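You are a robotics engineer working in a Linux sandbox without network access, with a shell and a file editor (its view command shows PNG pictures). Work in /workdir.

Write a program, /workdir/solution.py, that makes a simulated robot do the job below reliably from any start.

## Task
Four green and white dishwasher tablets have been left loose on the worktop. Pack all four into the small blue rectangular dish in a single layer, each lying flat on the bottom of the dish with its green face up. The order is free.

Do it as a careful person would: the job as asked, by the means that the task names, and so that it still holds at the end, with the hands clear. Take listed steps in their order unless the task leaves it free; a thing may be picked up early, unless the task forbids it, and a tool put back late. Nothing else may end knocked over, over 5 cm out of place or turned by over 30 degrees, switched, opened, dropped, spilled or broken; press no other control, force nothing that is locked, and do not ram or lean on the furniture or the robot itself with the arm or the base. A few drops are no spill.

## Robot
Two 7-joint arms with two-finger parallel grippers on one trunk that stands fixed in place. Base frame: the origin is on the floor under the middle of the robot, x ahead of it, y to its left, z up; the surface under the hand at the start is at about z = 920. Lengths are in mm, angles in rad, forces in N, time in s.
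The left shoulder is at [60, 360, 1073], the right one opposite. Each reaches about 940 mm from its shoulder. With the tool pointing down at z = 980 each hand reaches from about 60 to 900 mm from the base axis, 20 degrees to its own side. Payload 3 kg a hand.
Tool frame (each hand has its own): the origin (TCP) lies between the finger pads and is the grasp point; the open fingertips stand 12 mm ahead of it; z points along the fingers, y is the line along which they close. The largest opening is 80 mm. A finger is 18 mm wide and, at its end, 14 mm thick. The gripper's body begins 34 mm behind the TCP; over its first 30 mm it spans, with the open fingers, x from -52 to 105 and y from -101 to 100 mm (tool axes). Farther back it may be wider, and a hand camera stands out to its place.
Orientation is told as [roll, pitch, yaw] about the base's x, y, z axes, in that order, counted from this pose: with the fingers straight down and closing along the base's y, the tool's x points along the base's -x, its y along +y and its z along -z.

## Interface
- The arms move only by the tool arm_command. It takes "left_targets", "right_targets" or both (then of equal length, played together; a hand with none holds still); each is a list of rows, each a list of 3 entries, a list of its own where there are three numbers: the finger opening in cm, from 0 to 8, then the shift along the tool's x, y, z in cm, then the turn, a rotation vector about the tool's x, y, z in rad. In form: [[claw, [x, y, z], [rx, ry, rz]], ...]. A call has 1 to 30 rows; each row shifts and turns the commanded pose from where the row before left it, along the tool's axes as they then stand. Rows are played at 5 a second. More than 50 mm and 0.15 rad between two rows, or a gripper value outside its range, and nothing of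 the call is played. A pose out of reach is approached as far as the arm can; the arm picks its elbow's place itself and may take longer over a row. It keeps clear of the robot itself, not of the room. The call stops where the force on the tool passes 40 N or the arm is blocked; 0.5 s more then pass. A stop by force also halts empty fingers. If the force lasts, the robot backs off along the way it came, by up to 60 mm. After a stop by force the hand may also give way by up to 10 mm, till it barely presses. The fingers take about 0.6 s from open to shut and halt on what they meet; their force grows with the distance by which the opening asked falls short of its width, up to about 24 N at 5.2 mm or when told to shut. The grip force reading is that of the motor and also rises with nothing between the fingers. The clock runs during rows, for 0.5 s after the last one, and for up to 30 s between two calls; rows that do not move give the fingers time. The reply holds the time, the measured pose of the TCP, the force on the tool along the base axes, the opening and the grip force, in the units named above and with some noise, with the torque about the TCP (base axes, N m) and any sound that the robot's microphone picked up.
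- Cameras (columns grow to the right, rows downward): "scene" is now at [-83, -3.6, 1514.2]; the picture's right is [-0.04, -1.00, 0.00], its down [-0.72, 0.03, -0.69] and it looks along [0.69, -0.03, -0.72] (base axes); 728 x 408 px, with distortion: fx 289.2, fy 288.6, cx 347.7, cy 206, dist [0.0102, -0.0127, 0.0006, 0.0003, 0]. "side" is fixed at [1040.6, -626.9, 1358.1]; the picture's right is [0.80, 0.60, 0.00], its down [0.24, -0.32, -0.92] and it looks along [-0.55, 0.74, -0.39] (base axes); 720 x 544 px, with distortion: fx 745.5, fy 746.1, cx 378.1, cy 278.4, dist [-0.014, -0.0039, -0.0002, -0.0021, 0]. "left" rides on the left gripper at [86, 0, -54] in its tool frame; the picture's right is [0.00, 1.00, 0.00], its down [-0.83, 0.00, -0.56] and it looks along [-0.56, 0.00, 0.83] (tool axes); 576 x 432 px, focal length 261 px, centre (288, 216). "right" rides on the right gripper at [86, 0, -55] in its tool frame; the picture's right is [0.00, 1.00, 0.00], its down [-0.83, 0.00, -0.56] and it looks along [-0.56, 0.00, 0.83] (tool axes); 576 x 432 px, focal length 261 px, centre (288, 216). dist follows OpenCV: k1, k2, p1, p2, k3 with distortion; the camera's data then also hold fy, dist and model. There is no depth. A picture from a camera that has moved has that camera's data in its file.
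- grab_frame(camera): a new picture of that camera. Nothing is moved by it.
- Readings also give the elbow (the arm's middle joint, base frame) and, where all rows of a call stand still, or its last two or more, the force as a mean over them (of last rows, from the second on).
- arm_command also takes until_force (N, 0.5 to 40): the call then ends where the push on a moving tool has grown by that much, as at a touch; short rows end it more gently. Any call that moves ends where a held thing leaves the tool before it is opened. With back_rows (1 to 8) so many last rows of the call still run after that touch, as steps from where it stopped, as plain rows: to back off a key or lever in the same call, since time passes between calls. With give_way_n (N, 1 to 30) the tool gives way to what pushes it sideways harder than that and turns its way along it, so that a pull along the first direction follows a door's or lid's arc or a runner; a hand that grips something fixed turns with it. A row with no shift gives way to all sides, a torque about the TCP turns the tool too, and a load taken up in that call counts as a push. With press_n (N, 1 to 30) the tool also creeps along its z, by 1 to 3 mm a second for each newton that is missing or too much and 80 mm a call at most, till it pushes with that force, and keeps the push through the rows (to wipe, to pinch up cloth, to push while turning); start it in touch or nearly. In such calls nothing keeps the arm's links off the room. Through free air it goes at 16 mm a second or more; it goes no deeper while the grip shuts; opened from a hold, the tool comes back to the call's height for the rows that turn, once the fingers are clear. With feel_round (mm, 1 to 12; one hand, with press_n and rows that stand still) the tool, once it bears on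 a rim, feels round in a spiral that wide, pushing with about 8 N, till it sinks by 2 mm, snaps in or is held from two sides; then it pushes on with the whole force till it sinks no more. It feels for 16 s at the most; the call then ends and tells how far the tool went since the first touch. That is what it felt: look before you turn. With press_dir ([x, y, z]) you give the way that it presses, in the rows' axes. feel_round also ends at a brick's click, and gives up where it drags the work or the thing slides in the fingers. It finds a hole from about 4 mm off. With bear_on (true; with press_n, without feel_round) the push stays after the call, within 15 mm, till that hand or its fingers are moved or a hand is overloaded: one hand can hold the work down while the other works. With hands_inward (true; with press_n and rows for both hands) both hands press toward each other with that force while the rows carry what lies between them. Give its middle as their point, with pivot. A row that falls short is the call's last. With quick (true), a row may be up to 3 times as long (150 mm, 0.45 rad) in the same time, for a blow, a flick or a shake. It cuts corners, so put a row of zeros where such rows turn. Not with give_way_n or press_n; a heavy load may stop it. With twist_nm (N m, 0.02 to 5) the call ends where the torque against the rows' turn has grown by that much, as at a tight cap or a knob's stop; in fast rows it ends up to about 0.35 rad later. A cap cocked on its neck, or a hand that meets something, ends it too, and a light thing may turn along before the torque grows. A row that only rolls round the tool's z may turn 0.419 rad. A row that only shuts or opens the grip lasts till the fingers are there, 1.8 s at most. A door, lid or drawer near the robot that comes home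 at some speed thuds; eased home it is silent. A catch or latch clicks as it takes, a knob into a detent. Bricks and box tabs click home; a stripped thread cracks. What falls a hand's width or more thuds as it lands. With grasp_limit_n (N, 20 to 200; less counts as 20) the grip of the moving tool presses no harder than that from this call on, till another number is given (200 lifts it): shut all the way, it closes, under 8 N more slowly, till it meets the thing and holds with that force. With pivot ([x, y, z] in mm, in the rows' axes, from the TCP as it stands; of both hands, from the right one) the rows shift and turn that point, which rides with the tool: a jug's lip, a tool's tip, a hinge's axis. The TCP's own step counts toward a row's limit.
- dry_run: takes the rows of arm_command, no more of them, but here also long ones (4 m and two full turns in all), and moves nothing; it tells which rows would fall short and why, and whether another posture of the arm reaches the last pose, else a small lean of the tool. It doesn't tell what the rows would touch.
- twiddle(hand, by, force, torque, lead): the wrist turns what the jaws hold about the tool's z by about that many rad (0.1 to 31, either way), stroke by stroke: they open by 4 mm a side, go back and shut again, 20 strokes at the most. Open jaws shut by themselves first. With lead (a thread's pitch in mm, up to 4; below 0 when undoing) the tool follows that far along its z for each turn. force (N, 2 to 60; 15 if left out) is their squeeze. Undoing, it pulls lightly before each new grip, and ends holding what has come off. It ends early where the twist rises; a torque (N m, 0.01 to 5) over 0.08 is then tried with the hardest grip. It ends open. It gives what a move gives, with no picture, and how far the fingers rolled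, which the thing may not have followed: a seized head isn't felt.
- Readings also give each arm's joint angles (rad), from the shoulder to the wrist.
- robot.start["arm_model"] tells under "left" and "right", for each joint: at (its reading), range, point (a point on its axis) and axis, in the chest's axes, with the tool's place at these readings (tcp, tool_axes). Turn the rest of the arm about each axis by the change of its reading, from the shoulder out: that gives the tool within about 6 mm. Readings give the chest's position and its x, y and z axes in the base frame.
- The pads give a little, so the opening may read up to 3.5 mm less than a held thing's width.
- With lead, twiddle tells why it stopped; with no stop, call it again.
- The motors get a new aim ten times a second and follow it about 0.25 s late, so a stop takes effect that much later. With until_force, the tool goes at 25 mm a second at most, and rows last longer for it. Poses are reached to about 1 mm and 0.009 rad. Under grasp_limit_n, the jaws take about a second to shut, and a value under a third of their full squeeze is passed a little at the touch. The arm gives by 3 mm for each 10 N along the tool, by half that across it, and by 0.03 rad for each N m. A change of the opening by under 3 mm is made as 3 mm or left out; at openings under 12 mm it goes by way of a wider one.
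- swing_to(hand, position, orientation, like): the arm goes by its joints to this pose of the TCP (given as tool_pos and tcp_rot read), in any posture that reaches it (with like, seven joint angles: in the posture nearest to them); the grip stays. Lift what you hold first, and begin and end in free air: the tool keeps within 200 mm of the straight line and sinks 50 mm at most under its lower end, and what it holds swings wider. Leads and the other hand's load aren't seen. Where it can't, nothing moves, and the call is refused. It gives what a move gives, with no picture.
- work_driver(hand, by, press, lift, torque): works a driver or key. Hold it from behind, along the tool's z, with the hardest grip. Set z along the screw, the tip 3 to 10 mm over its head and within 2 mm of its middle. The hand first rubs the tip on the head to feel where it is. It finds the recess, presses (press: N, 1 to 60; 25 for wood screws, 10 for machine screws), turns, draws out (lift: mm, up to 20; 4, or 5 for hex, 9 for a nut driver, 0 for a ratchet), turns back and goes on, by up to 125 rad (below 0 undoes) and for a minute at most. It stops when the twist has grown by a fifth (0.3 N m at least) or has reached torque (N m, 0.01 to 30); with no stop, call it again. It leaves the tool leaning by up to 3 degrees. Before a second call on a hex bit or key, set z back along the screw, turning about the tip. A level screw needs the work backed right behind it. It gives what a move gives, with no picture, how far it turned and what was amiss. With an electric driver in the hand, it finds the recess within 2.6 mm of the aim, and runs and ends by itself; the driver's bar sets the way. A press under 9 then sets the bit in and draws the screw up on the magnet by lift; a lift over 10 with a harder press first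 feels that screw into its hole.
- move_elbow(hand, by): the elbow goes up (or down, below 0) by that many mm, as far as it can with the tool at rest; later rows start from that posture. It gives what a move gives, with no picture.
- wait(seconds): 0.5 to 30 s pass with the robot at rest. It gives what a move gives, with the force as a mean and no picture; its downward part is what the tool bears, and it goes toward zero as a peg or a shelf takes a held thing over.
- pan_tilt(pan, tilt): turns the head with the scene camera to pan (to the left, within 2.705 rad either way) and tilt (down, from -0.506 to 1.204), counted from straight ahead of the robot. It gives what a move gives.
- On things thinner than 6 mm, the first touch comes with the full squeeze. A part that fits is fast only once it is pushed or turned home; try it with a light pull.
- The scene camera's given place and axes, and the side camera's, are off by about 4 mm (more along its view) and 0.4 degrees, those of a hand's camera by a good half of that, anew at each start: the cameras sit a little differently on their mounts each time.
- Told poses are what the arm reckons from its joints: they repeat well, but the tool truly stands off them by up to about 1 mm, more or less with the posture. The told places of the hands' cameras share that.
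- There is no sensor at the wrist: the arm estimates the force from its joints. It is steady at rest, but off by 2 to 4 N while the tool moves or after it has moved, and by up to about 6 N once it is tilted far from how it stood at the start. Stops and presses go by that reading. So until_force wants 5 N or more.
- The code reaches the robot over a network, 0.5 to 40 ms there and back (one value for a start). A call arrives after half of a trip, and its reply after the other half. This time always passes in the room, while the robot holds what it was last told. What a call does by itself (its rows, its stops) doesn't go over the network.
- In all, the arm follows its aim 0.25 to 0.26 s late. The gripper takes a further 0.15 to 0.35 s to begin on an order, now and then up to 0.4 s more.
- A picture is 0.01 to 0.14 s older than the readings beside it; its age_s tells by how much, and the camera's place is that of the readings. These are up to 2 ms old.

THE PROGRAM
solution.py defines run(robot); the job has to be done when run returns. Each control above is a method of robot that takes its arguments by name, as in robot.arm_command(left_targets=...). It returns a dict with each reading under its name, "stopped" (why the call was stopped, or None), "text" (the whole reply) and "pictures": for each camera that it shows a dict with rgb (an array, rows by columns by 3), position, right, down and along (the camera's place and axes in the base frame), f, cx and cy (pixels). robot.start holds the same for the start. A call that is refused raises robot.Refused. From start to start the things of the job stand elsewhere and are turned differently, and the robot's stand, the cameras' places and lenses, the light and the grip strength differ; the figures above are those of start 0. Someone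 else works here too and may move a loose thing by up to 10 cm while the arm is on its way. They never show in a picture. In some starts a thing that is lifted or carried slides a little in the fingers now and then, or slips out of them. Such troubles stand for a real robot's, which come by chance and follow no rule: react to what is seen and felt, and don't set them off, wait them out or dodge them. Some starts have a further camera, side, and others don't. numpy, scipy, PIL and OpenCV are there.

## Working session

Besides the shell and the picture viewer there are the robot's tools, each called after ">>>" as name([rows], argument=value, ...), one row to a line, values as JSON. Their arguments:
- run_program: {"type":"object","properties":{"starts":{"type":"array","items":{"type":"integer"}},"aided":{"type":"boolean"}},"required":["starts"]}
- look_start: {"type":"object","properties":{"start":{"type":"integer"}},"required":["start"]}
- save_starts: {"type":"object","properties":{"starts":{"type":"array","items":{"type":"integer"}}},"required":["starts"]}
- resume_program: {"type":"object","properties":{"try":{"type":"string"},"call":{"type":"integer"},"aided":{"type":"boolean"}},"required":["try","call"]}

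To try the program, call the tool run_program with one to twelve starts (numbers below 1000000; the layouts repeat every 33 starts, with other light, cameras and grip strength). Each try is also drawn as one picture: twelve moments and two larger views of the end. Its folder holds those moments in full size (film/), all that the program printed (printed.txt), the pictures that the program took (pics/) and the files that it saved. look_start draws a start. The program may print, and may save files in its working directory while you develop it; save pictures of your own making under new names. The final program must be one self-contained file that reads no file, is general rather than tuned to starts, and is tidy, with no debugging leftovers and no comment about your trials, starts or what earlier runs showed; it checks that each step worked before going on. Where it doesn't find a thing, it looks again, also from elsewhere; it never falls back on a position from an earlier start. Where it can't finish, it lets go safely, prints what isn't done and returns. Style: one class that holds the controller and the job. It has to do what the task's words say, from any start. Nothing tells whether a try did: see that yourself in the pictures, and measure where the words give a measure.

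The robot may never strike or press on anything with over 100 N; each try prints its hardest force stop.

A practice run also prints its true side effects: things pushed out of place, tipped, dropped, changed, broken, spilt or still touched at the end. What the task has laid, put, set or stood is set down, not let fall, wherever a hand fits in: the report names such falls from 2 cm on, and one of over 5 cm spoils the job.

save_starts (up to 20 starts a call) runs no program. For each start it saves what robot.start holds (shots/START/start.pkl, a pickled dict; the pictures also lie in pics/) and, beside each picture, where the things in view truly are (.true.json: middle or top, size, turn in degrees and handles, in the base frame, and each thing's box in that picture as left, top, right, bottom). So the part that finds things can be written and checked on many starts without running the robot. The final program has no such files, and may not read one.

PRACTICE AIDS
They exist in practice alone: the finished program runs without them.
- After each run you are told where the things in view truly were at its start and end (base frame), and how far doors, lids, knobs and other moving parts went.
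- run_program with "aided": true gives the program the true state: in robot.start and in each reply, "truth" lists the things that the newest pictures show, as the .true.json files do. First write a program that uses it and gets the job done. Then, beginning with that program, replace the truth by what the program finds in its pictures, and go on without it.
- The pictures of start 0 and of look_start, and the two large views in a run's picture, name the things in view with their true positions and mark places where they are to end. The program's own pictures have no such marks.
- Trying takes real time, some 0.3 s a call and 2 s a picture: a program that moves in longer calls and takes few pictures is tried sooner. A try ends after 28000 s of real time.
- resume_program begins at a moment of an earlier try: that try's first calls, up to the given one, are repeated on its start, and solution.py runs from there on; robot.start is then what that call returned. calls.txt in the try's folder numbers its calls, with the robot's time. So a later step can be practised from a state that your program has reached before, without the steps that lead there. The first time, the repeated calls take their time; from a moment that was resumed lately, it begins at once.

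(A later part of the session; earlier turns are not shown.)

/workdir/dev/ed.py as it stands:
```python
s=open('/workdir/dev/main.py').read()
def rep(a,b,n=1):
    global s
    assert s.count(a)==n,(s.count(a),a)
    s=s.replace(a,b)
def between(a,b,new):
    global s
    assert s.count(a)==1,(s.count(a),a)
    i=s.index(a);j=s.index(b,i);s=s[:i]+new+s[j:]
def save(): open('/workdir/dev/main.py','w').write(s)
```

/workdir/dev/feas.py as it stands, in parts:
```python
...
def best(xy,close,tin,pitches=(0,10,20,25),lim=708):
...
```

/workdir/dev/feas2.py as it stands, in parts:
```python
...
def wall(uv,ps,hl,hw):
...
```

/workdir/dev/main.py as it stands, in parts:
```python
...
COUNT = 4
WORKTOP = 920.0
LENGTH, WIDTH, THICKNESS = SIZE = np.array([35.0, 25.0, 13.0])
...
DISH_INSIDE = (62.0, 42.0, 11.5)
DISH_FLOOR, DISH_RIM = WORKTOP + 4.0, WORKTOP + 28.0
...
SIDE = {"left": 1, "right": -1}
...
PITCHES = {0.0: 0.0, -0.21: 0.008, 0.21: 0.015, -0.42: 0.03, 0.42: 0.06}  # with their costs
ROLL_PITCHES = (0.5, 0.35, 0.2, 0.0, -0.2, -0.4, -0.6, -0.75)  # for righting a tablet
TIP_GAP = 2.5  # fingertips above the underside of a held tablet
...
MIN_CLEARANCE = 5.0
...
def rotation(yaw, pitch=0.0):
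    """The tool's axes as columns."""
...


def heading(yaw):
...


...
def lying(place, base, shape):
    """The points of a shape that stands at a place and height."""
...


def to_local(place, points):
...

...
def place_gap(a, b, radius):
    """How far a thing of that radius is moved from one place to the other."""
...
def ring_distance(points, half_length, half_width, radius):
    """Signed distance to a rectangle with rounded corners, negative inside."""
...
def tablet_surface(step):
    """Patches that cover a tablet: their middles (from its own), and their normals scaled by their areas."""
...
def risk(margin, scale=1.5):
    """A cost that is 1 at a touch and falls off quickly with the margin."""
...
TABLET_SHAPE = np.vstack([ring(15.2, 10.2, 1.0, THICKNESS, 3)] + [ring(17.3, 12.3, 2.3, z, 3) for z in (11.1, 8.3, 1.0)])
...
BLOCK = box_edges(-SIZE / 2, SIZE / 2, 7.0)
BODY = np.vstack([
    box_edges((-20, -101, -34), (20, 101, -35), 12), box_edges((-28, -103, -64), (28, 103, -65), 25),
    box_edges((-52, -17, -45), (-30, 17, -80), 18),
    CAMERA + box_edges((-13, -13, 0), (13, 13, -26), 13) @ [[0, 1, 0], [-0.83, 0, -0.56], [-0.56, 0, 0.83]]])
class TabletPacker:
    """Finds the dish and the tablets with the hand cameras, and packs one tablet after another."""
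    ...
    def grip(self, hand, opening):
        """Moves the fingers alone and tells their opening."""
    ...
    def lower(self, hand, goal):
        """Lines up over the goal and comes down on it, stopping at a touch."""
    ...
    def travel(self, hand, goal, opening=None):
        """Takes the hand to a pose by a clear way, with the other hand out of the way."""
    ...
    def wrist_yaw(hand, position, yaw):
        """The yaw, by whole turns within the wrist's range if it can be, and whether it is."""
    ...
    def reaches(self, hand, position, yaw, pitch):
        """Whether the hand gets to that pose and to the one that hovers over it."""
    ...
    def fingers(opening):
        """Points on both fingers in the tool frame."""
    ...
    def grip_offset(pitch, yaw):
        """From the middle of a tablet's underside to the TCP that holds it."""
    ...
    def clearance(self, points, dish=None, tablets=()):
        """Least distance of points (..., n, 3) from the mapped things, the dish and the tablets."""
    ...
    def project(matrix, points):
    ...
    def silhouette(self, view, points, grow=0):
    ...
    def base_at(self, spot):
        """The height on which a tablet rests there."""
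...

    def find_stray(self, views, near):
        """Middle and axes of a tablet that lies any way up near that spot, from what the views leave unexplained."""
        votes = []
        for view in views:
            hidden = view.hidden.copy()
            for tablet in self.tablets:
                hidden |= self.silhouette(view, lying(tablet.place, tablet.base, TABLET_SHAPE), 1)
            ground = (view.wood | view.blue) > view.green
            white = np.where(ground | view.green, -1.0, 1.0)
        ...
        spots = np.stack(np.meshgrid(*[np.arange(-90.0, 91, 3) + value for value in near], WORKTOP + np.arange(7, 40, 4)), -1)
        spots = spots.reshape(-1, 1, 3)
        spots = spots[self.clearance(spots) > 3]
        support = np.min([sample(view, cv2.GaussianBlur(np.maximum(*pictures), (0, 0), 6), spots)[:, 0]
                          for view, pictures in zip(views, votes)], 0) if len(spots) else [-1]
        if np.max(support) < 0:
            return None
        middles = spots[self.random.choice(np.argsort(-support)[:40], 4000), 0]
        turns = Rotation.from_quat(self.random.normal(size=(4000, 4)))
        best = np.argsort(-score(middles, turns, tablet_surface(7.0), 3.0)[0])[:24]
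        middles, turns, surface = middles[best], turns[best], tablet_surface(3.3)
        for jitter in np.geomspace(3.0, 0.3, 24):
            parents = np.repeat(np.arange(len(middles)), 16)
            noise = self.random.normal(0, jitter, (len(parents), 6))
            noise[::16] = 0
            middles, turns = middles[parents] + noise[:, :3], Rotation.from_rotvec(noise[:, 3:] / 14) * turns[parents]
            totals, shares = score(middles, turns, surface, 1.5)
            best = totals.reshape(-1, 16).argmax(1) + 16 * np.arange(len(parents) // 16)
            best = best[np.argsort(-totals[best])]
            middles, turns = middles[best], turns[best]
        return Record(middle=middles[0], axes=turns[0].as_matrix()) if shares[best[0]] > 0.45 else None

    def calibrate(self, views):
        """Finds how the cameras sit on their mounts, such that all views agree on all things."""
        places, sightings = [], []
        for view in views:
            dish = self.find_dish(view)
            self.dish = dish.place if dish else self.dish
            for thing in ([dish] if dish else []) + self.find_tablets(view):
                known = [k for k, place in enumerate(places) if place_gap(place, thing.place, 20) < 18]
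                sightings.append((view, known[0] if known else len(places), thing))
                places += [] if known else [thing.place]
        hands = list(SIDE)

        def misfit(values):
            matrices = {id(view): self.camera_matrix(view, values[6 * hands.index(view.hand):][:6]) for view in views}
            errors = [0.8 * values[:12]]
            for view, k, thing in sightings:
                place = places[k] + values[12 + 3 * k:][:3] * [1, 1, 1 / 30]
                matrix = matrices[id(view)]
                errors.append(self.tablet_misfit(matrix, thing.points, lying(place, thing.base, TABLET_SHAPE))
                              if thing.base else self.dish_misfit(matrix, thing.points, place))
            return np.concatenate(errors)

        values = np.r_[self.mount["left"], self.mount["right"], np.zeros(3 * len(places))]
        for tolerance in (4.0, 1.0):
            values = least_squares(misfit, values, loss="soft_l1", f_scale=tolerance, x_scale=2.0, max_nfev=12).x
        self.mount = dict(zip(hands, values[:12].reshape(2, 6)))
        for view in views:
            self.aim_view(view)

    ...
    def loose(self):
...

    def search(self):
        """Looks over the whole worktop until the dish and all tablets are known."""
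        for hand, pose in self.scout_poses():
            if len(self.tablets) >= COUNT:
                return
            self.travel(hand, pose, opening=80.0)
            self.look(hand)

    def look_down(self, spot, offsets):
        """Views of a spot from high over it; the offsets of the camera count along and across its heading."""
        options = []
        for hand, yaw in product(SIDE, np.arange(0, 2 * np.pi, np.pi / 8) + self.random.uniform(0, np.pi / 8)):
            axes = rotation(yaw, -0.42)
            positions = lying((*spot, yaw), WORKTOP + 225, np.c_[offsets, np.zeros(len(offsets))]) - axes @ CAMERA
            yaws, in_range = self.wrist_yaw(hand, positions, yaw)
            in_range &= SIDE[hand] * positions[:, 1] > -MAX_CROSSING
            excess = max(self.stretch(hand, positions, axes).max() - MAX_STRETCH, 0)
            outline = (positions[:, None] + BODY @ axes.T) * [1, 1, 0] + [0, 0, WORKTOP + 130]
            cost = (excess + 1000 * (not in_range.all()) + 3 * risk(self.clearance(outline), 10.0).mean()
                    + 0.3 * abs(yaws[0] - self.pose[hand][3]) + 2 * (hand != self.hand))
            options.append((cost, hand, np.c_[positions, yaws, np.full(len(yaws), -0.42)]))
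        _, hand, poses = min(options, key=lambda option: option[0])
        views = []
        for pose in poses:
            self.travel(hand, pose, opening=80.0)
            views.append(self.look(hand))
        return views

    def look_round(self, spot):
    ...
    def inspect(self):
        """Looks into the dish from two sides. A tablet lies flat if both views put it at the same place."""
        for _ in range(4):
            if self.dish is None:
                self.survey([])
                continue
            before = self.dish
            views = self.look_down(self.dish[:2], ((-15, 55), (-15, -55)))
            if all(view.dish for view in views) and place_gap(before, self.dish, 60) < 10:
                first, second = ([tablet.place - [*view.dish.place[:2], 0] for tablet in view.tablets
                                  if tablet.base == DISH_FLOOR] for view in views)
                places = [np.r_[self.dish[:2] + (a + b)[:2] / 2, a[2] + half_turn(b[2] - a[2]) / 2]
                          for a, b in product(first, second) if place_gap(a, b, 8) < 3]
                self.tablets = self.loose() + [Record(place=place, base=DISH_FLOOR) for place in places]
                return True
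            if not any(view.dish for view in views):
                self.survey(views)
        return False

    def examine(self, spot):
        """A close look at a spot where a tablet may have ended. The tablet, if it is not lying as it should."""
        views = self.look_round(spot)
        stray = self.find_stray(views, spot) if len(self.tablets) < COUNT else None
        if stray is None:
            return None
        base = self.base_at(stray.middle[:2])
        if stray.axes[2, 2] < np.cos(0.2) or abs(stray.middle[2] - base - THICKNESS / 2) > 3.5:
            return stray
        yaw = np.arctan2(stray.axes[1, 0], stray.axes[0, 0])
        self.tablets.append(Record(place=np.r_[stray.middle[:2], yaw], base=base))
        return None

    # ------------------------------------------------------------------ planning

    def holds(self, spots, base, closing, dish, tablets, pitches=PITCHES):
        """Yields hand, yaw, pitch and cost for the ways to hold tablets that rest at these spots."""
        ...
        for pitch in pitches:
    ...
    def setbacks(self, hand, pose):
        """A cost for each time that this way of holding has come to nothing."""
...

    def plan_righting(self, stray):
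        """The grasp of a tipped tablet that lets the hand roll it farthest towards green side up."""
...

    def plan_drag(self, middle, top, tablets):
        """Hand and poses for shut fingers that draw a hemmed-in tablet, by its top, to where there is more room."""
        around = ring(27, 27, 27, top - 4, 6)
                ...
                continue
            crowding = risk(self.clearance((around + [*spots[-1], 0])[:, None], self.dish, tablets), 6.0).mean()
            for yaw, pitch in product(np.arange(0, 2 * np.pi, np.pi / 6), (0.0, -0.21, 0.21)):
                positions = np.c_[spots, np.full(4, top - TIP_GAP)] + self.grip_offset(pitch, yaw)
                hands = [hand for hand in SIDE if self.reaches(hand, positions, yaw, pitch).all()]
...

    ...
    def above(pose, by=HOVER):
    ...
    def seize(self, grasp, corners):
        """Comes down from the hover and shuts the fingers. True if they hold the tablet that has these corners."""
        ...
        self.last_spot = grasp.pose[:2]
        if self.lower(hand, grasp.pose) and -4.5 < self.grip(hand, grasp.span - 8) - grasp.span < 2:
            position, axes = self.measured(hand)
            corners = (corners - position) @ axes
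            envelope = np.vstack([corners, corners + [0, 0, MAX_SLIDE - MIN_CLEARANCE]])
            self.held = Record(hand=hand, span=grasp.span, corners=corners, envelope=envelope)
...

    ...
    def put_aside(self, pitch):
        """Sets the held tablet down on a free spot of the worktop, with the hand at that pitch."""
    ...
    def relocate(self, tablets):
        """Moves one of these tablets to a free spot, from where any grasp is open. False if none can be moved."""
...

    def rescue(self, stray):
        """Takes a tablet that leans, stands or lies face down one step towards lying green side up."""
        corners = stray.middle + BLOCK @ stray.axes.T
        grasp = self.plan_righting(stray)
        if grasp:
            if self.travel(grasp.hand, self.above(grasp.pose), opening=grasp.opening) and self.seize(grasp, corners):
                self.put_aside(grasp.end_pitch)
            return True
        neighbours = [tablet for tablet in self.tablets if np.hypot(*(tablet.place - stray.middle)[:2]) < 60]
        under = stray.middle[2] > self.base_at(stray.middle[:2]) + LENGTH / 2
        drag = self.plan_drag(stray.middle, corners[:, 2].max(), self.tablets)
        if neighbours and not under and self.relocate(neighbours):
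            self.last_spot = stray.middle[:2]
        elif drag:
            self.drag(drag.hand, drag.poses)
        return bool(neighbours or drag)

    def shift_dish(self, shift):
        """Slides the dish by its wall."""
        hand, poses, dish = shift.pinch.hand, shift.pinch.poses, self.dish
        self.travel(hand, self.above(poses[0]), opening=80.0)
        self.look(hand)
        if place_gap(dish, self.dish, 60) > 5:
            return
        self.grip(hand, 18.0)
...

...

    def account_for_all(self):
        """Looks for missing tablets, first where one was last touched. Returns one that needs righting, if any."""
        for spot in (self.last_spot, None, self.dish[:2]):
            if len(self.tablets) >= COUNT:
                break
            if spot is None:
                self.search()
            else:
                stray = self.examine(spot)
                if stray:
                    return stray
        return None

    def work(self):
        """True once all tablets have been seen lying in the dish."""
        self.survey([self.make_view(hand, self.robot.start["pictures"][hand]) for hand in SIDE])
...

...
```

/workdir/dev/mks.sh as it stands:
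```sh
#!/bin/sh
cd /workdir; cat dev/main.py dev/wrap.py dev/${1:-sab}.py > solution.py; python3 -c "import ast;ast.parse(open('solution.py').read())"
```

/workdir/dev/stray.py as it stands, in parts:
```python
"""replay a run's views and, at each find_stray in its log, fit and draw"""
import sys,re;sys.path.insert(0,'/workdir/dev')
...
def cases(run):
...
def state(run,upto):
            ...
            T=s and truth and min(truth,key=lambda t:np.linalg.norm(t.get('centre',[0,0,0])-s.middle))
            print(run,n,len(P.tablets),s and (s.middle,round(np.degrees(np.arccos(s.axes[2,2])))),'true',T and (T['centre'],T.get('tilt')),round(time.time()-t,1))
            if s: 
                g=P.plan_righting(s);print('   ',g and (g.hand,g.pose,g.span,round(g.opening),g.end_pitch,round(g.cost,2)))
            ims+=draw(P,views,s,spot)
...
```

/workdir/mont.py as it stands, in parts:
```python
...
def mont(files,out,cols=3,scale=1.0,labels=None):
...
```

View /tmp/a.png

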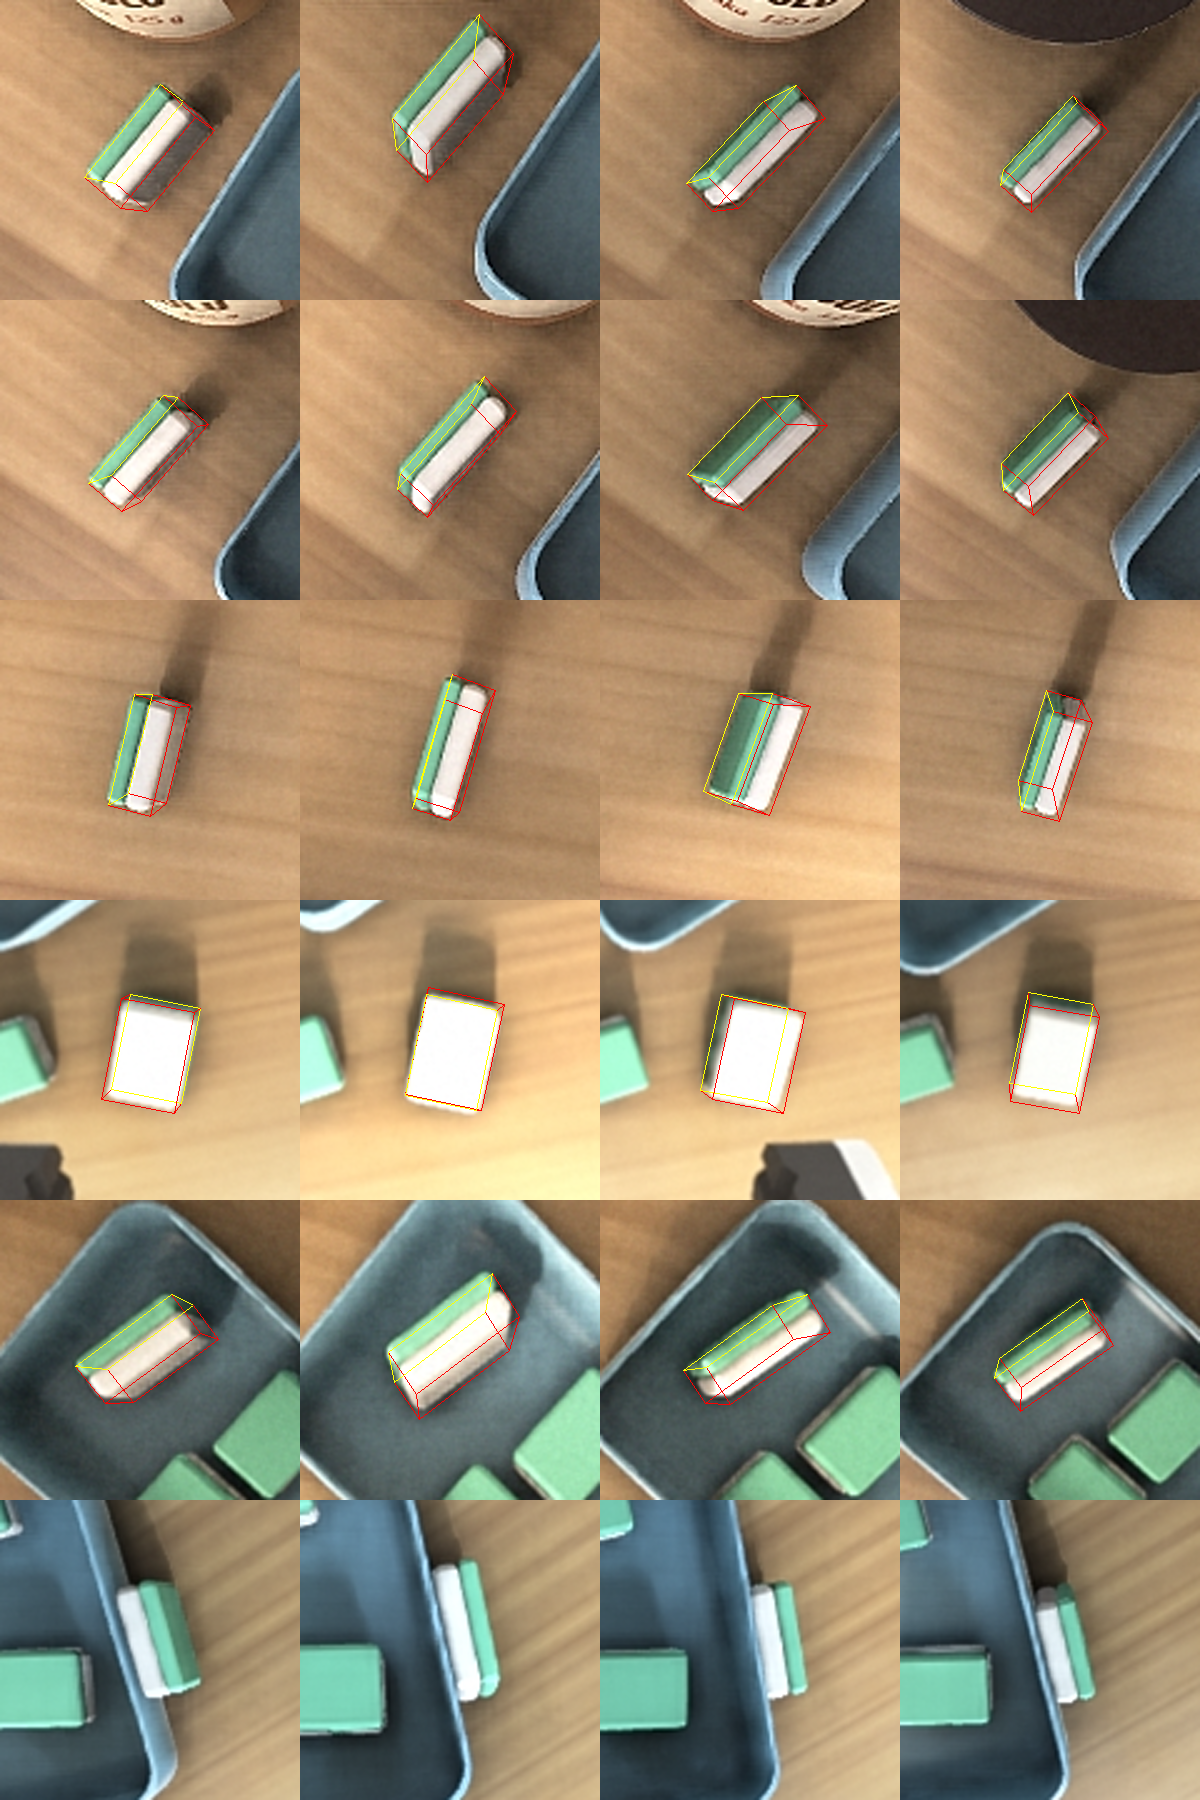

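```bash
cd /workdir; cat > /tmp/t.py <<'EOF'
import sys;sys.path.insert(0,'dev')
from stray import *
ims=[]
for run,c in (('runs/012_start131',[695,-51,932]),('runs/012_start130',[747,42,936])):
    n,spot=cases(run)[-1];P,views,truth=state(run,n)
    print(spot,P.clearance(np.array([c],float)))
    for v in views:
        im=v.picture['rgb'][...,::-1].copy();p=P.project(v.matrix,np.array(c,float));x0,y0=int(p[0]-40),int(p[1]-40)
        m=np.dstack([v.blue*255,v.green*255,v.wood*160]).astype(np.uint8)
        ims.append(cv2.resize(np.vstack([im[y0:y0+80,x0:x0+80],m[y0:y0+80,x0:x0+80]]),None,fx=2.5,fy=2.5,interpolation=0))
        q=P.project(v.matrix,np.array(c)+[0,0,12.]).astype(int);print(v.picture['rgb'][q[1],q[0]-6:q[0]+7:3].tolist())
mont(ims,'/tmp/a.png',8,0.8)
EOF
python3 /tmp/t.py
```

```text
[693. -46.] 40.0
[[221, 233, 240], [230, 242, 248], [221, 235, 240], [119, 180, 162], [129, 218, 191]]
[[165, 181, 190], [244, 255, 255], [248, 255, 255], [150, 187, 180], [132, 225, 197]]
[[190, 208, 218], [235, 247, 254], [238, 251, 255], [99, 151, 137], [129, 219, 192]]
[[155, 169, 176], [225, 237, 244], [225, 239, 244], [94, 146, 133], [121, 210, 183]]
[723.6  20.2] 40.0
[[135, 196, 150], [139, 173, 138], [203, 199, 177], [239, 227, 207], [240, 230, 213]]
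[[182, 243, 195], [177, 199, 167], [254, 250, 233], [255, 255, 252], [253, 255, 249]]
[[161, 202, 158], [206, 206, 178], [242, 232, 210], [255, 249, 230], [255, 254, 237]]
[[153, 215, 167], [156, 181, 147], [208, 200, 178], [240, 228, 207], [246, 235, 219]]
```

View /tmp/a.png

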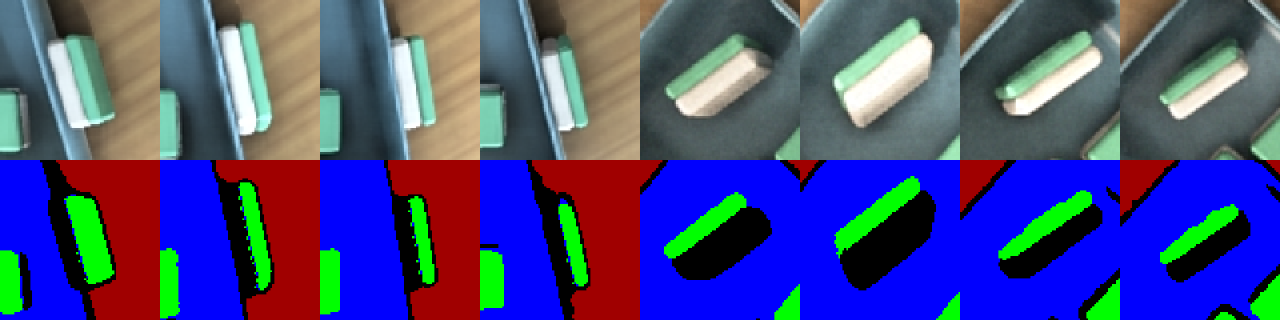

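```bash
cd /workdir; cat > /tmp/t.py <<'EOF'
import sys;sys.path.insert(0,'dev')
from stray import *
import inspect,textwrap
src=textwrap.dedent(inspect.getsource(M.TabletPacker.find_stray))
src=src.replace("    turns = Rotation.from_quat","    print(np.sort(-support)[:40:5],spots[np.argsort(-support)[:40:5],0])\n    turns = Rotation.from_quat").replace("    return Record(middle","    print(middles[0],shares[best[0]],totals[best[0]])\n    return Record(middle")
d={};exec(src,vars(M),d);M.TabletPacker.find_stray=d['find_stray']
for run,c in (('runs/012_start131',[695,-51,932]),('runs/012_start130',[747,42,936])):
    n,spot=cases(run)[-1];P,views,truth=state(run,n)
    s=P.find_stray(views,spot);print(P.dish,[t.place for t in P.tablets])
EOF
python3 /tmp/t.py
```

```text
[-0.7 -0.6 -0.6 -0.6 -0.6 -0.6 -0.6 -0.5] [[699. -55. 943.]
 [693. -52. 947.]
 [702. -55. 947.]
 [690. -52. 935.]
 [690. -49. 943.]
 [687. -52. 935.]
 [699. -52. 947.]
 [687. -49. 939.]]
[694.6 -51.6 932.6] 0.412773512781958 904.966535589702
[725.2  -6.7   2.8] [array([ 674.2, -215.2,    0.7]), array([703.4,  -6.1,   1. ]), array([764.4, -19.6,   1.2])]
[-0.8 -0.8 -0.8 -0.8 -0.8 -0.8 -0.8 -0.8] [[744.6  41.2 931. ]
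 [750.6  38.2 935. ]
 [744.6  44.2 943. ]
 [744.6  44.2 947. ]
 [741.6  44.2 939. ]
 [753.6  38.2 939. ]
 [750.6  38.2 927. ]
 [750.6  38.2 947. ]]
[747.9  40.8 936. ] 0.694109657765638 1573.4896158536058
[726.3  11.2   1.1] [array([ 684.1, -134.2,    3.1]), array([702.3,  13.3,   1.1]), array([736.3,  -3.4,   2.7])]
```

```bash
cd /workdir; cat > /tmp/e.py <<'EOF'
exec(open('/workdir/dev/ed.py').read())
between("    def find_stray(self", "    def calibrate(self", '''    def leftovers(self, view):
        """For each pixel, how well it suits the white and the green of a tablet that is not yet known."""
        hidden = view.hidden.copy()
        for tablet in self.tablets:
            hidden |= self.silhouette(view, lying(tablet.place, tablet.base, TABLET_SHAPE), 1)
        ground = (view.wood | view.blue) > view.green
        white = np.where(ground | view.green, -1.0, 1.0)
        green = np.where(view.green, 1.0, np.where(ground, -1.0, -0.3))
        return [np.where(hidden, -0.2, vote).astype(np.float32) for vote in (white, green)]

    def sample(self, view, picture, points, blur):
        columns, rows = np.moveaxis(self.project(view.matrix, points), -1, 0)
        return ndimage.map_coordinates(cv2.GaussianBlur(picture, (0, 0), blur), [rows, columns], order=1, cval=-0.2)

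    def in_sight(self, view, points):
        """Whether the line of sight to these points passes over the dish's wall."""
        sight = view.picture["position"] - points
        crossing = points + sight * np.maximum(DISH_RIM - points[..., 2:], 0) / sight[..., 2:]
        start, end = (ring_distance(to_local(self.dish, spots), *DISH_INSIDE) < 1.5 for spots in (points, crossing))
        return start == end

    def stray_scores(self, views, votes, middles, turns, step):
        """For poses of a tablet: the area in mm2 that the views bear out, and the area that they should show."""
        patches, normals = tablet_surface(step)
        is_green = patches[:, 2] > 1.8
        patches, normals = (part @ turns.inv().as_matrix() for part in (patches, normals))
        patches += middles[:, None]
        total = extent = 0
        for view, pictures in zip(views, votes):
            sight = view.picture["position"] - middles
            sight /= np.linalg.norm(sight, axis=1)[:, None]
            areas = np.maximum(np.einsum("npi,ni->np", normals, sight), 0) * self.in_sight(view, patches)
            white, green = (self.sample(view, picture, patches, 0.43 * step) for picture in pictures)
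            total += (areas * np.where(is_green, green, white)).sum(1) / len(views)
            extent += areas.sum(1) / len(views)
        sunk = np.maximum(WORKTOP - 1 - patches[..., 2].min(1), 0)
        return total - 25 * sunk, extent

    def find_stray(self, views, near):
        """Middle and axes of a tablet that lies any way up near that spot, from what the views leave unexplained."""
        votes = [self.leftovers(view) for view in views]
        unexplained = [np.float32(np.maximum(*pictures) > 0) for pictures in votes]
        grid = [np.arange(-120.0, 121, 3) + value for value in near] + [WORKTOP + np.arange(7, 40, 4)]
        spots = np.stack(np.meshgrid(*grid), -1).reshape(-1, 3)
        spotlike = np.sort([self.sample(view, picture, spots, 5) - np.abs(self.sample(view, picture, spots, 20))
                            for view, picture in zip(views, unexplained)], 0)
        support = np.where(self.clearance(spots[:, None]) > 3, spotlike[1] + 0.3 * spotlike[0], 0)
        for _ in range(3):
            if support.max() < 0.25:
                break
            seeds = spots[np.argsort(-support)[:40]]
            stray = self.fit_stray(views, votes, seeds)
            outlines = [[self.silhouette(view, stray.corners, grow) for grow in (6, 3)] for view in views]
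            spill = np.mean([picture[outer > inner].sum() / max((outer > inner).sum(), 1)
                             for picture, (outer, inner) in zip(unexplained, outlines)])
            if stray.area > max(130, 0.4 * stray.extent) and spill < 0.55:
                return stray
            support[np.hypot(*(spots - seeds[0])[:, :2].T) < 30] = 0
        return None

    def fit_stray(self, views, votes, seeds):
        """The pose of a tablet that suits the views best, by a random search from these middles."""
        middles = self.random.choice(seeds, 4000)
        turns = Rotation.from_quat(self.random.normal(size=(4000, 4)))
        best = np.argsort(-self.stray_scores(views, votes, middles, turns, 7.0)[0])[:20]
        for jitter in np.geomspace(3.0, 0.3, 24):
            parents = np.repeat(best, 16)
            noise = self.random.normal(0, jitter, (len(parents), 6))
            noise[::16] = 0
            middles, turns = middles[parents] + noise[:, :3], Rotation.from_rotvec(noise[:, 3:] / 14) * turns[parents]
            areas, extents = self.stray_scores(views, votes, middles, turns, 3.3)
            best = areas.reshape(-1, 16).argmax(1) + 16 * np.arange(len(best))
        k = areas.argmax()
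        axes = turns[k].as_matrix()
        return Record(middle=middles[k], axes=axes, corners=middles[k] + BLOCK @ axes.T, area=areas[k], extent=extents[k])

''')
between("    def search(self):", "    def look_down(self", "")
rep("if place_gap(a, b, 8) < 3]", "if place_gap(a, b, 8) < 2.2]")
between("    def examine(self, spot):", "    # ------------------------------------------------------------------ planning", '''    def examine(self, spot):
        """A close look for missing tablets round a spot. Returns one that does not lie flat and green side up."""
        views = self.look_round(spot)
        while len(self.tablets) < COUNT:
            stray = self.find_stray(views, spot)
            if stray is None:
                break
            base = self.base_at(stray.middle[:2])
            if stray.axes[2, 2] < np.cos(0.2) or abs(stray.middle[2] - base - THICKNESS / 2) > 3.5:
                return stray
            yaw = np.arctan2(stray.axes[1, 0], stray.axes[0, 0])
            self.tablets.append(Record(place=np.r_[stray.middle[:2], yaw], base=base))
        return None

''')
between("    def account_for_all(self):", "    def work(self):", '''    def account_for_all(self):
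        """Looks for missing tablets, first where one was last handled. Returns one that needs righting, if any."""
        spots = [self.dish[:2]]
        if self.last_spot is not None and np.hypot(*(self.last_spot - spots[0])) > 45:
            spots.insert(0, self.last_spot)
        if not self.loose():
            worktop = np.array(list(product(self.front_edge + np.array([90, 260]), np.linspace(-320, 320, 5))))
            spots += list(worktop[np.argsort(np.hypot(*(worktop - spots[0]).T))])
        for spot in spots:
            stray = self.examine(spot) if len(self.tablets) < COUNT else None
            if stray:
                return stray
        return None

''')
between("    def plan_righting(self", "    def plan_drag(self", '''    def plan_righting(self, stray, tablets):
        """The grasp of a tipped tablet that lets the hand roll it farthest towards green side up."""
        options = []
        floor = self.base_at(stray.middle[:2])
        for axis, flip, pitch in product(range(3), (-1, 1), ROLL_PITCHES):
            closing = flip * stray.axes[:, axis]
            yaw = np.arctan2(closing[1], closing[0]) - np.pi / 2
            axes = rotation(yaw, pitch)
            if abs(closing[2]) > 0.55:
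                continue
            lean = np.arctan2(stray.axes[:2, 2] @ heading(yaw), stray.axes[2, 2]) if axis < 2 else 0.0
            face_down = abs(lean) > 2.8
            lean = np.pi * (1 if pitch < 0 else -1) if face_down else lean
            end_pitch = np.clip(pitch + lean, min(ROLL_PITCHES), max(ROLL_PITCHES))
            left_over = abs(pitch + lean - end_pitch) + (2.0 if axis == 2 else 0.4 * axis * face_down)
            breadth = np.ptp(stray.corners @ axes[:, 1])
            for shift, (play, aside) in product((0, -6, 6), ((7, 0), (4, 0), (4, -2), (4, 2), (2, 0))):
                position = stray.middle - 8 * axes[:, 2] + aside * axes[:, 1] + np.r_[shift * heading(yaw), 0]
                position[2] = max(position[2], floor + self.grip_offset(pitch, yaw)[2])
                body = position + BODY @ axes.T
                gap = self.clearance(position + self.fingers(breadth + 2 * play) @ axes.T, self.dish, tablets)
                room = min(self.clearance(body, self.dish, tablets), body[:, 2].min() - WORKTOP)
                for hand in SIDE:
                    if gap > 1 and room >= MIN_CLEARANCE and self.reaches(hand, position, yaw, pitch):
                        pose = np.r_[position, self.wrist_yaw(hand, position, yaw)[0], pitch]
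                        cost = (left_over + risk(gap, 2.0) + 2 * risk(play - abs(aside)) + 0.03 * abs(shift)
                                + 2 * closing[2] ** 2 + 0.05 * (abs(pitch) + abs(end_pitch)) + self.setbacks(hand, pose))
                        options.append(Record(hand=hand, pose=pose, span=SIZE[axis], opening=breadth + 2 * play,
                                              end_pitch=end_pitch, cost=cost))
        return min(options, key=lambda option: option.cost, default=None)

''')
rep("""    def plan_drag(self, middle, top, tablets):
""", """    def plan_drag(self, middle, top, tablets, favoured=(0, 0)):
""")
rep("""self.dish, tablets), 6.0).mean()
""", """self.dish, tablets), 6.0).mean()
            crowding -= 0.1 * heading(angle) @ favoured
""")
between("    def rescue(self, stray):", "    def shift_dish(self", '''    def rescue(self, stray):
        """Takes a tablet that leans, stands or lies face down one step towards lying green side up."""
        grasp = self.plan_righting(stray, self.tablets)
        if grasp:
            self.travel(grasp.hand, self.above(grasp.pose), opening=grasp.opening)
            if self.seize(grasp, stray.corners):
                self.put_aside(grasp.end_pitch)
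            return True
        # Drawn this way, it slides off what it leans on, or falls over onto its white side.
        favoured = stray.axes[:2, 2] * (1 if stray.axes[2, 2] > 0.5 else -1)
        top = stray.corners[:, 2].max()
        drag = self.plan_drag(stray.middle, top, self.tablets, favoured)
        neighbours = [tablet for tablet in self.tablets if np.hypot(*(tablet.place - stray.middle)[:2]) < 60]
        if neighbours and (drag is None or self.plan_righting(stray, [])):
            yaw = np.arctan2(stray.axes[1, 0], stray.axes[0, 0])
            self.tablets.append(Record(place=np.r_[stray.middle[:2], yaw], base=top - THICKNESS))
            if self.relocate(neighbours):
                self.last_spot = stray.middle[:2]
                return True
        if drag:
            self.drag(drag.hand, drag.poses)
        return drag is not None

''')
rep("""        if self.lower(hand, grasp.pose) and -4.5 < self.grip(hand, grasp.span - 8) - grasp.span < 2:
""", """        self.lower(hand, grasp.pose)
        arrived = np.linalg.norm((self.pose[hand] - grasp.pose)[:3]) < 3
        if arrived and -4.5 < self.grip(hand, grasp.span - 8) - grasp.span < 2:
""")
rep("ROLL_PITCHES = (0.5, 0.35, 0.2, 0.0, -0.2, -0.4, -0.6, -0.75)", "ROLL_PITCHES = (0.52, 0.35, 0.2, 0.0, -0.2, -0.4, -0.6, -0.8)")
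save()
EOF
python3 /tmp/e.py; sed -i 's/P.plan_righting(s)/P.plan_righting(s,P.tablets)/; s/round(np.degrees(np.arccos(s.axes\[2,2\]))))/round(np.degrees(np.arccos(s.axes[2,2]))),int(s.area),int(s.extent))/' dev/stray.py; python3 dev/stray.py 012_start127 012_start128 012_start130 012_start131; dev/mks.sh
```

```text
runs/012_start127 16 3 (array([737.9, 115.7, 931.9]), 85, 488, 677) true ([738.0, 118.0, 932.0], 90) 2.3
    ('right', array([736.5, 107.1, 939.5,   1.4,   0.3]), np.float64(35.0), 39, np.float64(0.52), np.float64(2.6))
runs/012_start127 22 3 (array([724.3, 124.6, 931.6]), 88, 459, 679) true ([725.0, 127.0, 932.0], 90) 2.2
    ('left', array([721.6, 125. , 939.1,  -0.1,   0.3]), np.float64(13.0), 28, np.float64(0.35), np.float64(2.13))
runs/012_start127 30 3 (array([570. ,  87.9, 932. ]), 85, 464, 664) true ([570.0, 90.0, 932.0], 90) 2.3
    ('left', array([570.5,  91.9, 939. ,  -1.7,   0.5]), np.float64(35.0), 49, np.float64(-0.8), np.float64(0.26))
runs/012_start128 20 3 (array([694. ,  10.9, 926.9]), 175, 886, 979) true ([693.0, 12.0, 927.0], 180) 2.2
    ('left', array([691.8,   5.6, 937.3,  -2. ,  -0.8]), np.float64(35.0), 50, np.float64(0.52), np.float64(1.92))
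runs/012_start130 29 3 (array([748.1,  41. , 934.6]), 87, 481, 678) true ([747.0, 42.0, 936.0], 90) 2.1
    None
runs/012_start131 27 3 (array([694.7, -51.2, 932.4]), 85, 327, 606) true ([695.0, -51.0, 932.0], 90) 2.0
    ('right', array([691.5, -60.6, 939.4,   1.2,   0.5]), np.float64(35.0), 49, np.float64(-0.8), np.float64(0.65))
```

```bash
cd /workdir; ls; ls dev; wc -l dev/main.py; cat dev/mks.sh dev/mk.sh; cat dev/wrap.py dev/sab.py
```

```text
dev
mont.py
pics
runs
shots
solution.py
start0
summ.py
summ2.py
base.py
brief.sh
col.py
colors.py
dbg.py
ed.py
events.py
feas.py
feas2.py
held.py
main.py
main_v1.py
masks.py
mk.sh
mks.sh
offline.py
ov.py
regress.py
sab.py
shape.py
shape2.py
shape3.py
show.py
stray.py
tabfit.py
wrap.py
1425 dev/main.py
#!/bin/sh
cd /workdir; cat dev/main.py dev/wrap.py dev/${1:-sab}.py > solution.py; python3 -c "import ast;ast.parse(open('solution.py').read())"
#!/bin/sh
cd /workdir; cat dev/main.py dev/wrap.py > solution.py; python3 -c "import ast;ast.parse(open('solution.py').read())"


# ---- development wrapper
import pickle as _pickle, time as _time, traceback as _tb
_log = None
_depth = [0]
np.set_printoptions(precision=2, suppress=True, linewidth=200)


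def _say(*a):
    print("  " * _depth[0], *a, file=_log, flush=True)


def _short(x):
    if isinstance(x, Record):
        keys = [k for k in ("hand", "place", "base", "pose", "span", "opening", "cost", "margin", "goal", "slots", "pitch", "end_pitch", "middle", "axes") if hasattr(x, k)]
        return "{" + ", ".join(f"{k}={_short(getattr(x, k))}" for k in keys) + "}"
    if isinstance(x, (list, tuple)):
        return "[" + ", ".join(_short(y) for y in x) + "]"
    if isinstance(x, (float, np.floating)):
        return f"{x:.2f}"
    return str(x).replace("\n", " ")


def _trace(name):
    if not hasattr(TabletPacker, name):
        return
    f = getattr(TabletPacker, name)

    def g(self, *a, **k):
        t = _time.process_time()
        if name == "plan_packing" and k:
            return f(self, *a, **k)
        _say(f"> {name} t={self.readings['time']:.1f}", "" if name in ("survey", "plan_packing", "find_stray", "plan_drag", "seize") else _short(a), k or "")
        _depth[0] += 1
        try:
            r = f(self, *a, **k)
        finally:
            _depth[0] -= 1
        if r is not None:
            _say(f"< {name}", "view" if hasattr(r, "picture") else _short(r), f"cpu {_time.process_time() - t:.1f}")
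        return r
    setattr(TabletPacker, name, g)


for _n in ("survey search plan_packing plan_transfer plan_dish_shift pick carry set_down put_aside relocate shift_dish "
           "inspect travel rescue examine abandon drag seize plan_righting plan_drag find_stray").split():
    _trace(_n)
_absorb = TabletPacker.absorb


def _err(place, truth, z):
    truth = [t for t in truth if "tablet" in t["name"] and "centre" in t and "yaw" in t]
    if not truth:
        return ""
    t = min(truth, key=lambda t: np.hypot(*(place[:2] - t["centre"][:2])))
    return "err%s" % np.r_[place[:2] - t["centre"][:2], np.degrees(half_turn(place[2] - np.radians(t["yaw"])))].round(1)


def _absorb2(self, view):
    _absorb(self, view)
    truth = view.picture.get("truth") or []
    _say("view", view.picture.get("n"), view.hand, "dish", view.dish and (_short(view.dish.place), _err(view.dish.place, truth, 0)),
         [(_short(t.place), t.base, _err(t.place, truth, 0)) for t in view.tablets], "known", len(self.loose()), len(self.packed()),
         )
    odd = [(t["centre"], t.get("tilt"), t.get("yaw")) for t in truth if t["name"] == "dishwasher tablet" and "centre" in t and (t.get("tilt", 0) > 4 or t["centre"][2] > 932.5) and not self.held]
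    if odd and odd != getattr(self, "_odd", None):
        _say("TRUE odd", odd)
        self._odd = odd


TabletPacker.absorb = _absorb2


class _Robot:
    def __init__(self, robot):
        self.r, self.start, self.Refused, self.n, self.last, self.k = robot, robot.start, robot.Refused, 0, robot.start, 0
        _pickle.dump(robot.start, open("start.pkl", "wb"))

    def grab_frame(self, camera):
        r = self.r.grab_frame(camera=camera)
        self.n += 1
        self.k += 1
        r["pictures"][camera]["n"] = self.n
        r["pictures"][camera]["truth"] = r.get("truth")
        st = {k: v for k, v in self.last.items() if k not in ("pictures", "truth")}
        _pickle.dump(dict(r, st=st), open(f"snap{self.n:03d}_{camera}.pkl", "wb"))
        return r

    def __getattr__(self, name):
        def call(**k):
            r = self.last = getattr(self.r, name)(**k)
            self.k += 1
            hand = "left" if "left_targets" in k or k.get("hand") == "left" else "right"
            rows = k.get(hand + "_targets", [])
            T = [t for t in r.get("truth") or [] if t["name"] == "dishwasher tablet"]
            if T and 10 < r[hand + "_grip_width"] < 36.5:
                p, y = np.array(r[hand + "_tool_pos"]), r[hand + "_tcp_rot"][2]
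                t = min(T, key=lambda t: np.linalg.norm(t["centre"] - p))
                _say("held", np.r_[to_local((*p[:2], y), np.array(t["centre"])), t["centre"][2] - p[2]].round(1), t.get("tilt", ""))
            extra = [l for l in r["text"].splitlines() if any(w in l for w in ("sound", "heard", "short", "reach"))]
            _say(f"#{self.k} {name} {hand[0]} n={len(rows)} t={r['time']:.1f} p={np.array(r[hand + '_tool_pos'])} r={np.array(r[hand + '_tcp_rot'])} "
                 f"F={np.array(r[hand + '_force'])} w={r[hand + '_grip_width']} e={r[hand + '_elbow'][2]:.0f}",
                 "STOP " + str(r["stopped"]) if r["stopped"] else "", extra or "")
            return r
        return call


def run(robot):
    global _log
    _log = open("log.txt", "w")
    try:
        TabletPacker(_Robot(robot)).run()
    except Exception:
        _say(_tb.format_exc())
        print("EXCEPTION", _tb.format_exc()[-600:])


# ---- development only: drop tablets over the dish on purpose to test the recovery
_set_down = TabletPacker.set_down


def _sab(self, goal):
    if not hasattr(self, "sab"):
        self.sab = np.random.default_rng(int(abs(self.robot.start["pictures"]["scene"]["position"][0]) * 1000))
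        self.drops = 0
    hand = self.held.hand
    if self.base_at(goal[:2]) == DISH_FLOOR and self.drops < DROPS and self.sab.random() < 0.25 + 0.2 * len(self.packed()):
        for _ in range(200):
            local = self.sab.uniform(-1, 1, 2) * [72, 52]
            spot = to_world(self.dish, local)
            edge = ring_distance(local, *DISH_OUTSIDE)
            pose = np.r_[spot, self.pose[hand][2:]]
            pts = pose[:3] + np.vstack([BODY, self.fingers(50)]) @ rotation(*pose[3:]).T
            if np.hypot(*(spot - goal[:2])) < 75 and self.clearance(pts, self.dish) > 6 and self.reaches(hand, pose[:3], *pose[3:]):
                self.drops += 1
                _say("SABOTAGE", local.round(0), round(edge))
                self.move(hand, pose)
                self.grip(hand, self.held.span + 12)
                self.held, self.last_spot = None, self.pose[hand][:2]
                return
    return _set_down(self, goal)


TabletPacker.set_down = _sab
DROPS = 3
```

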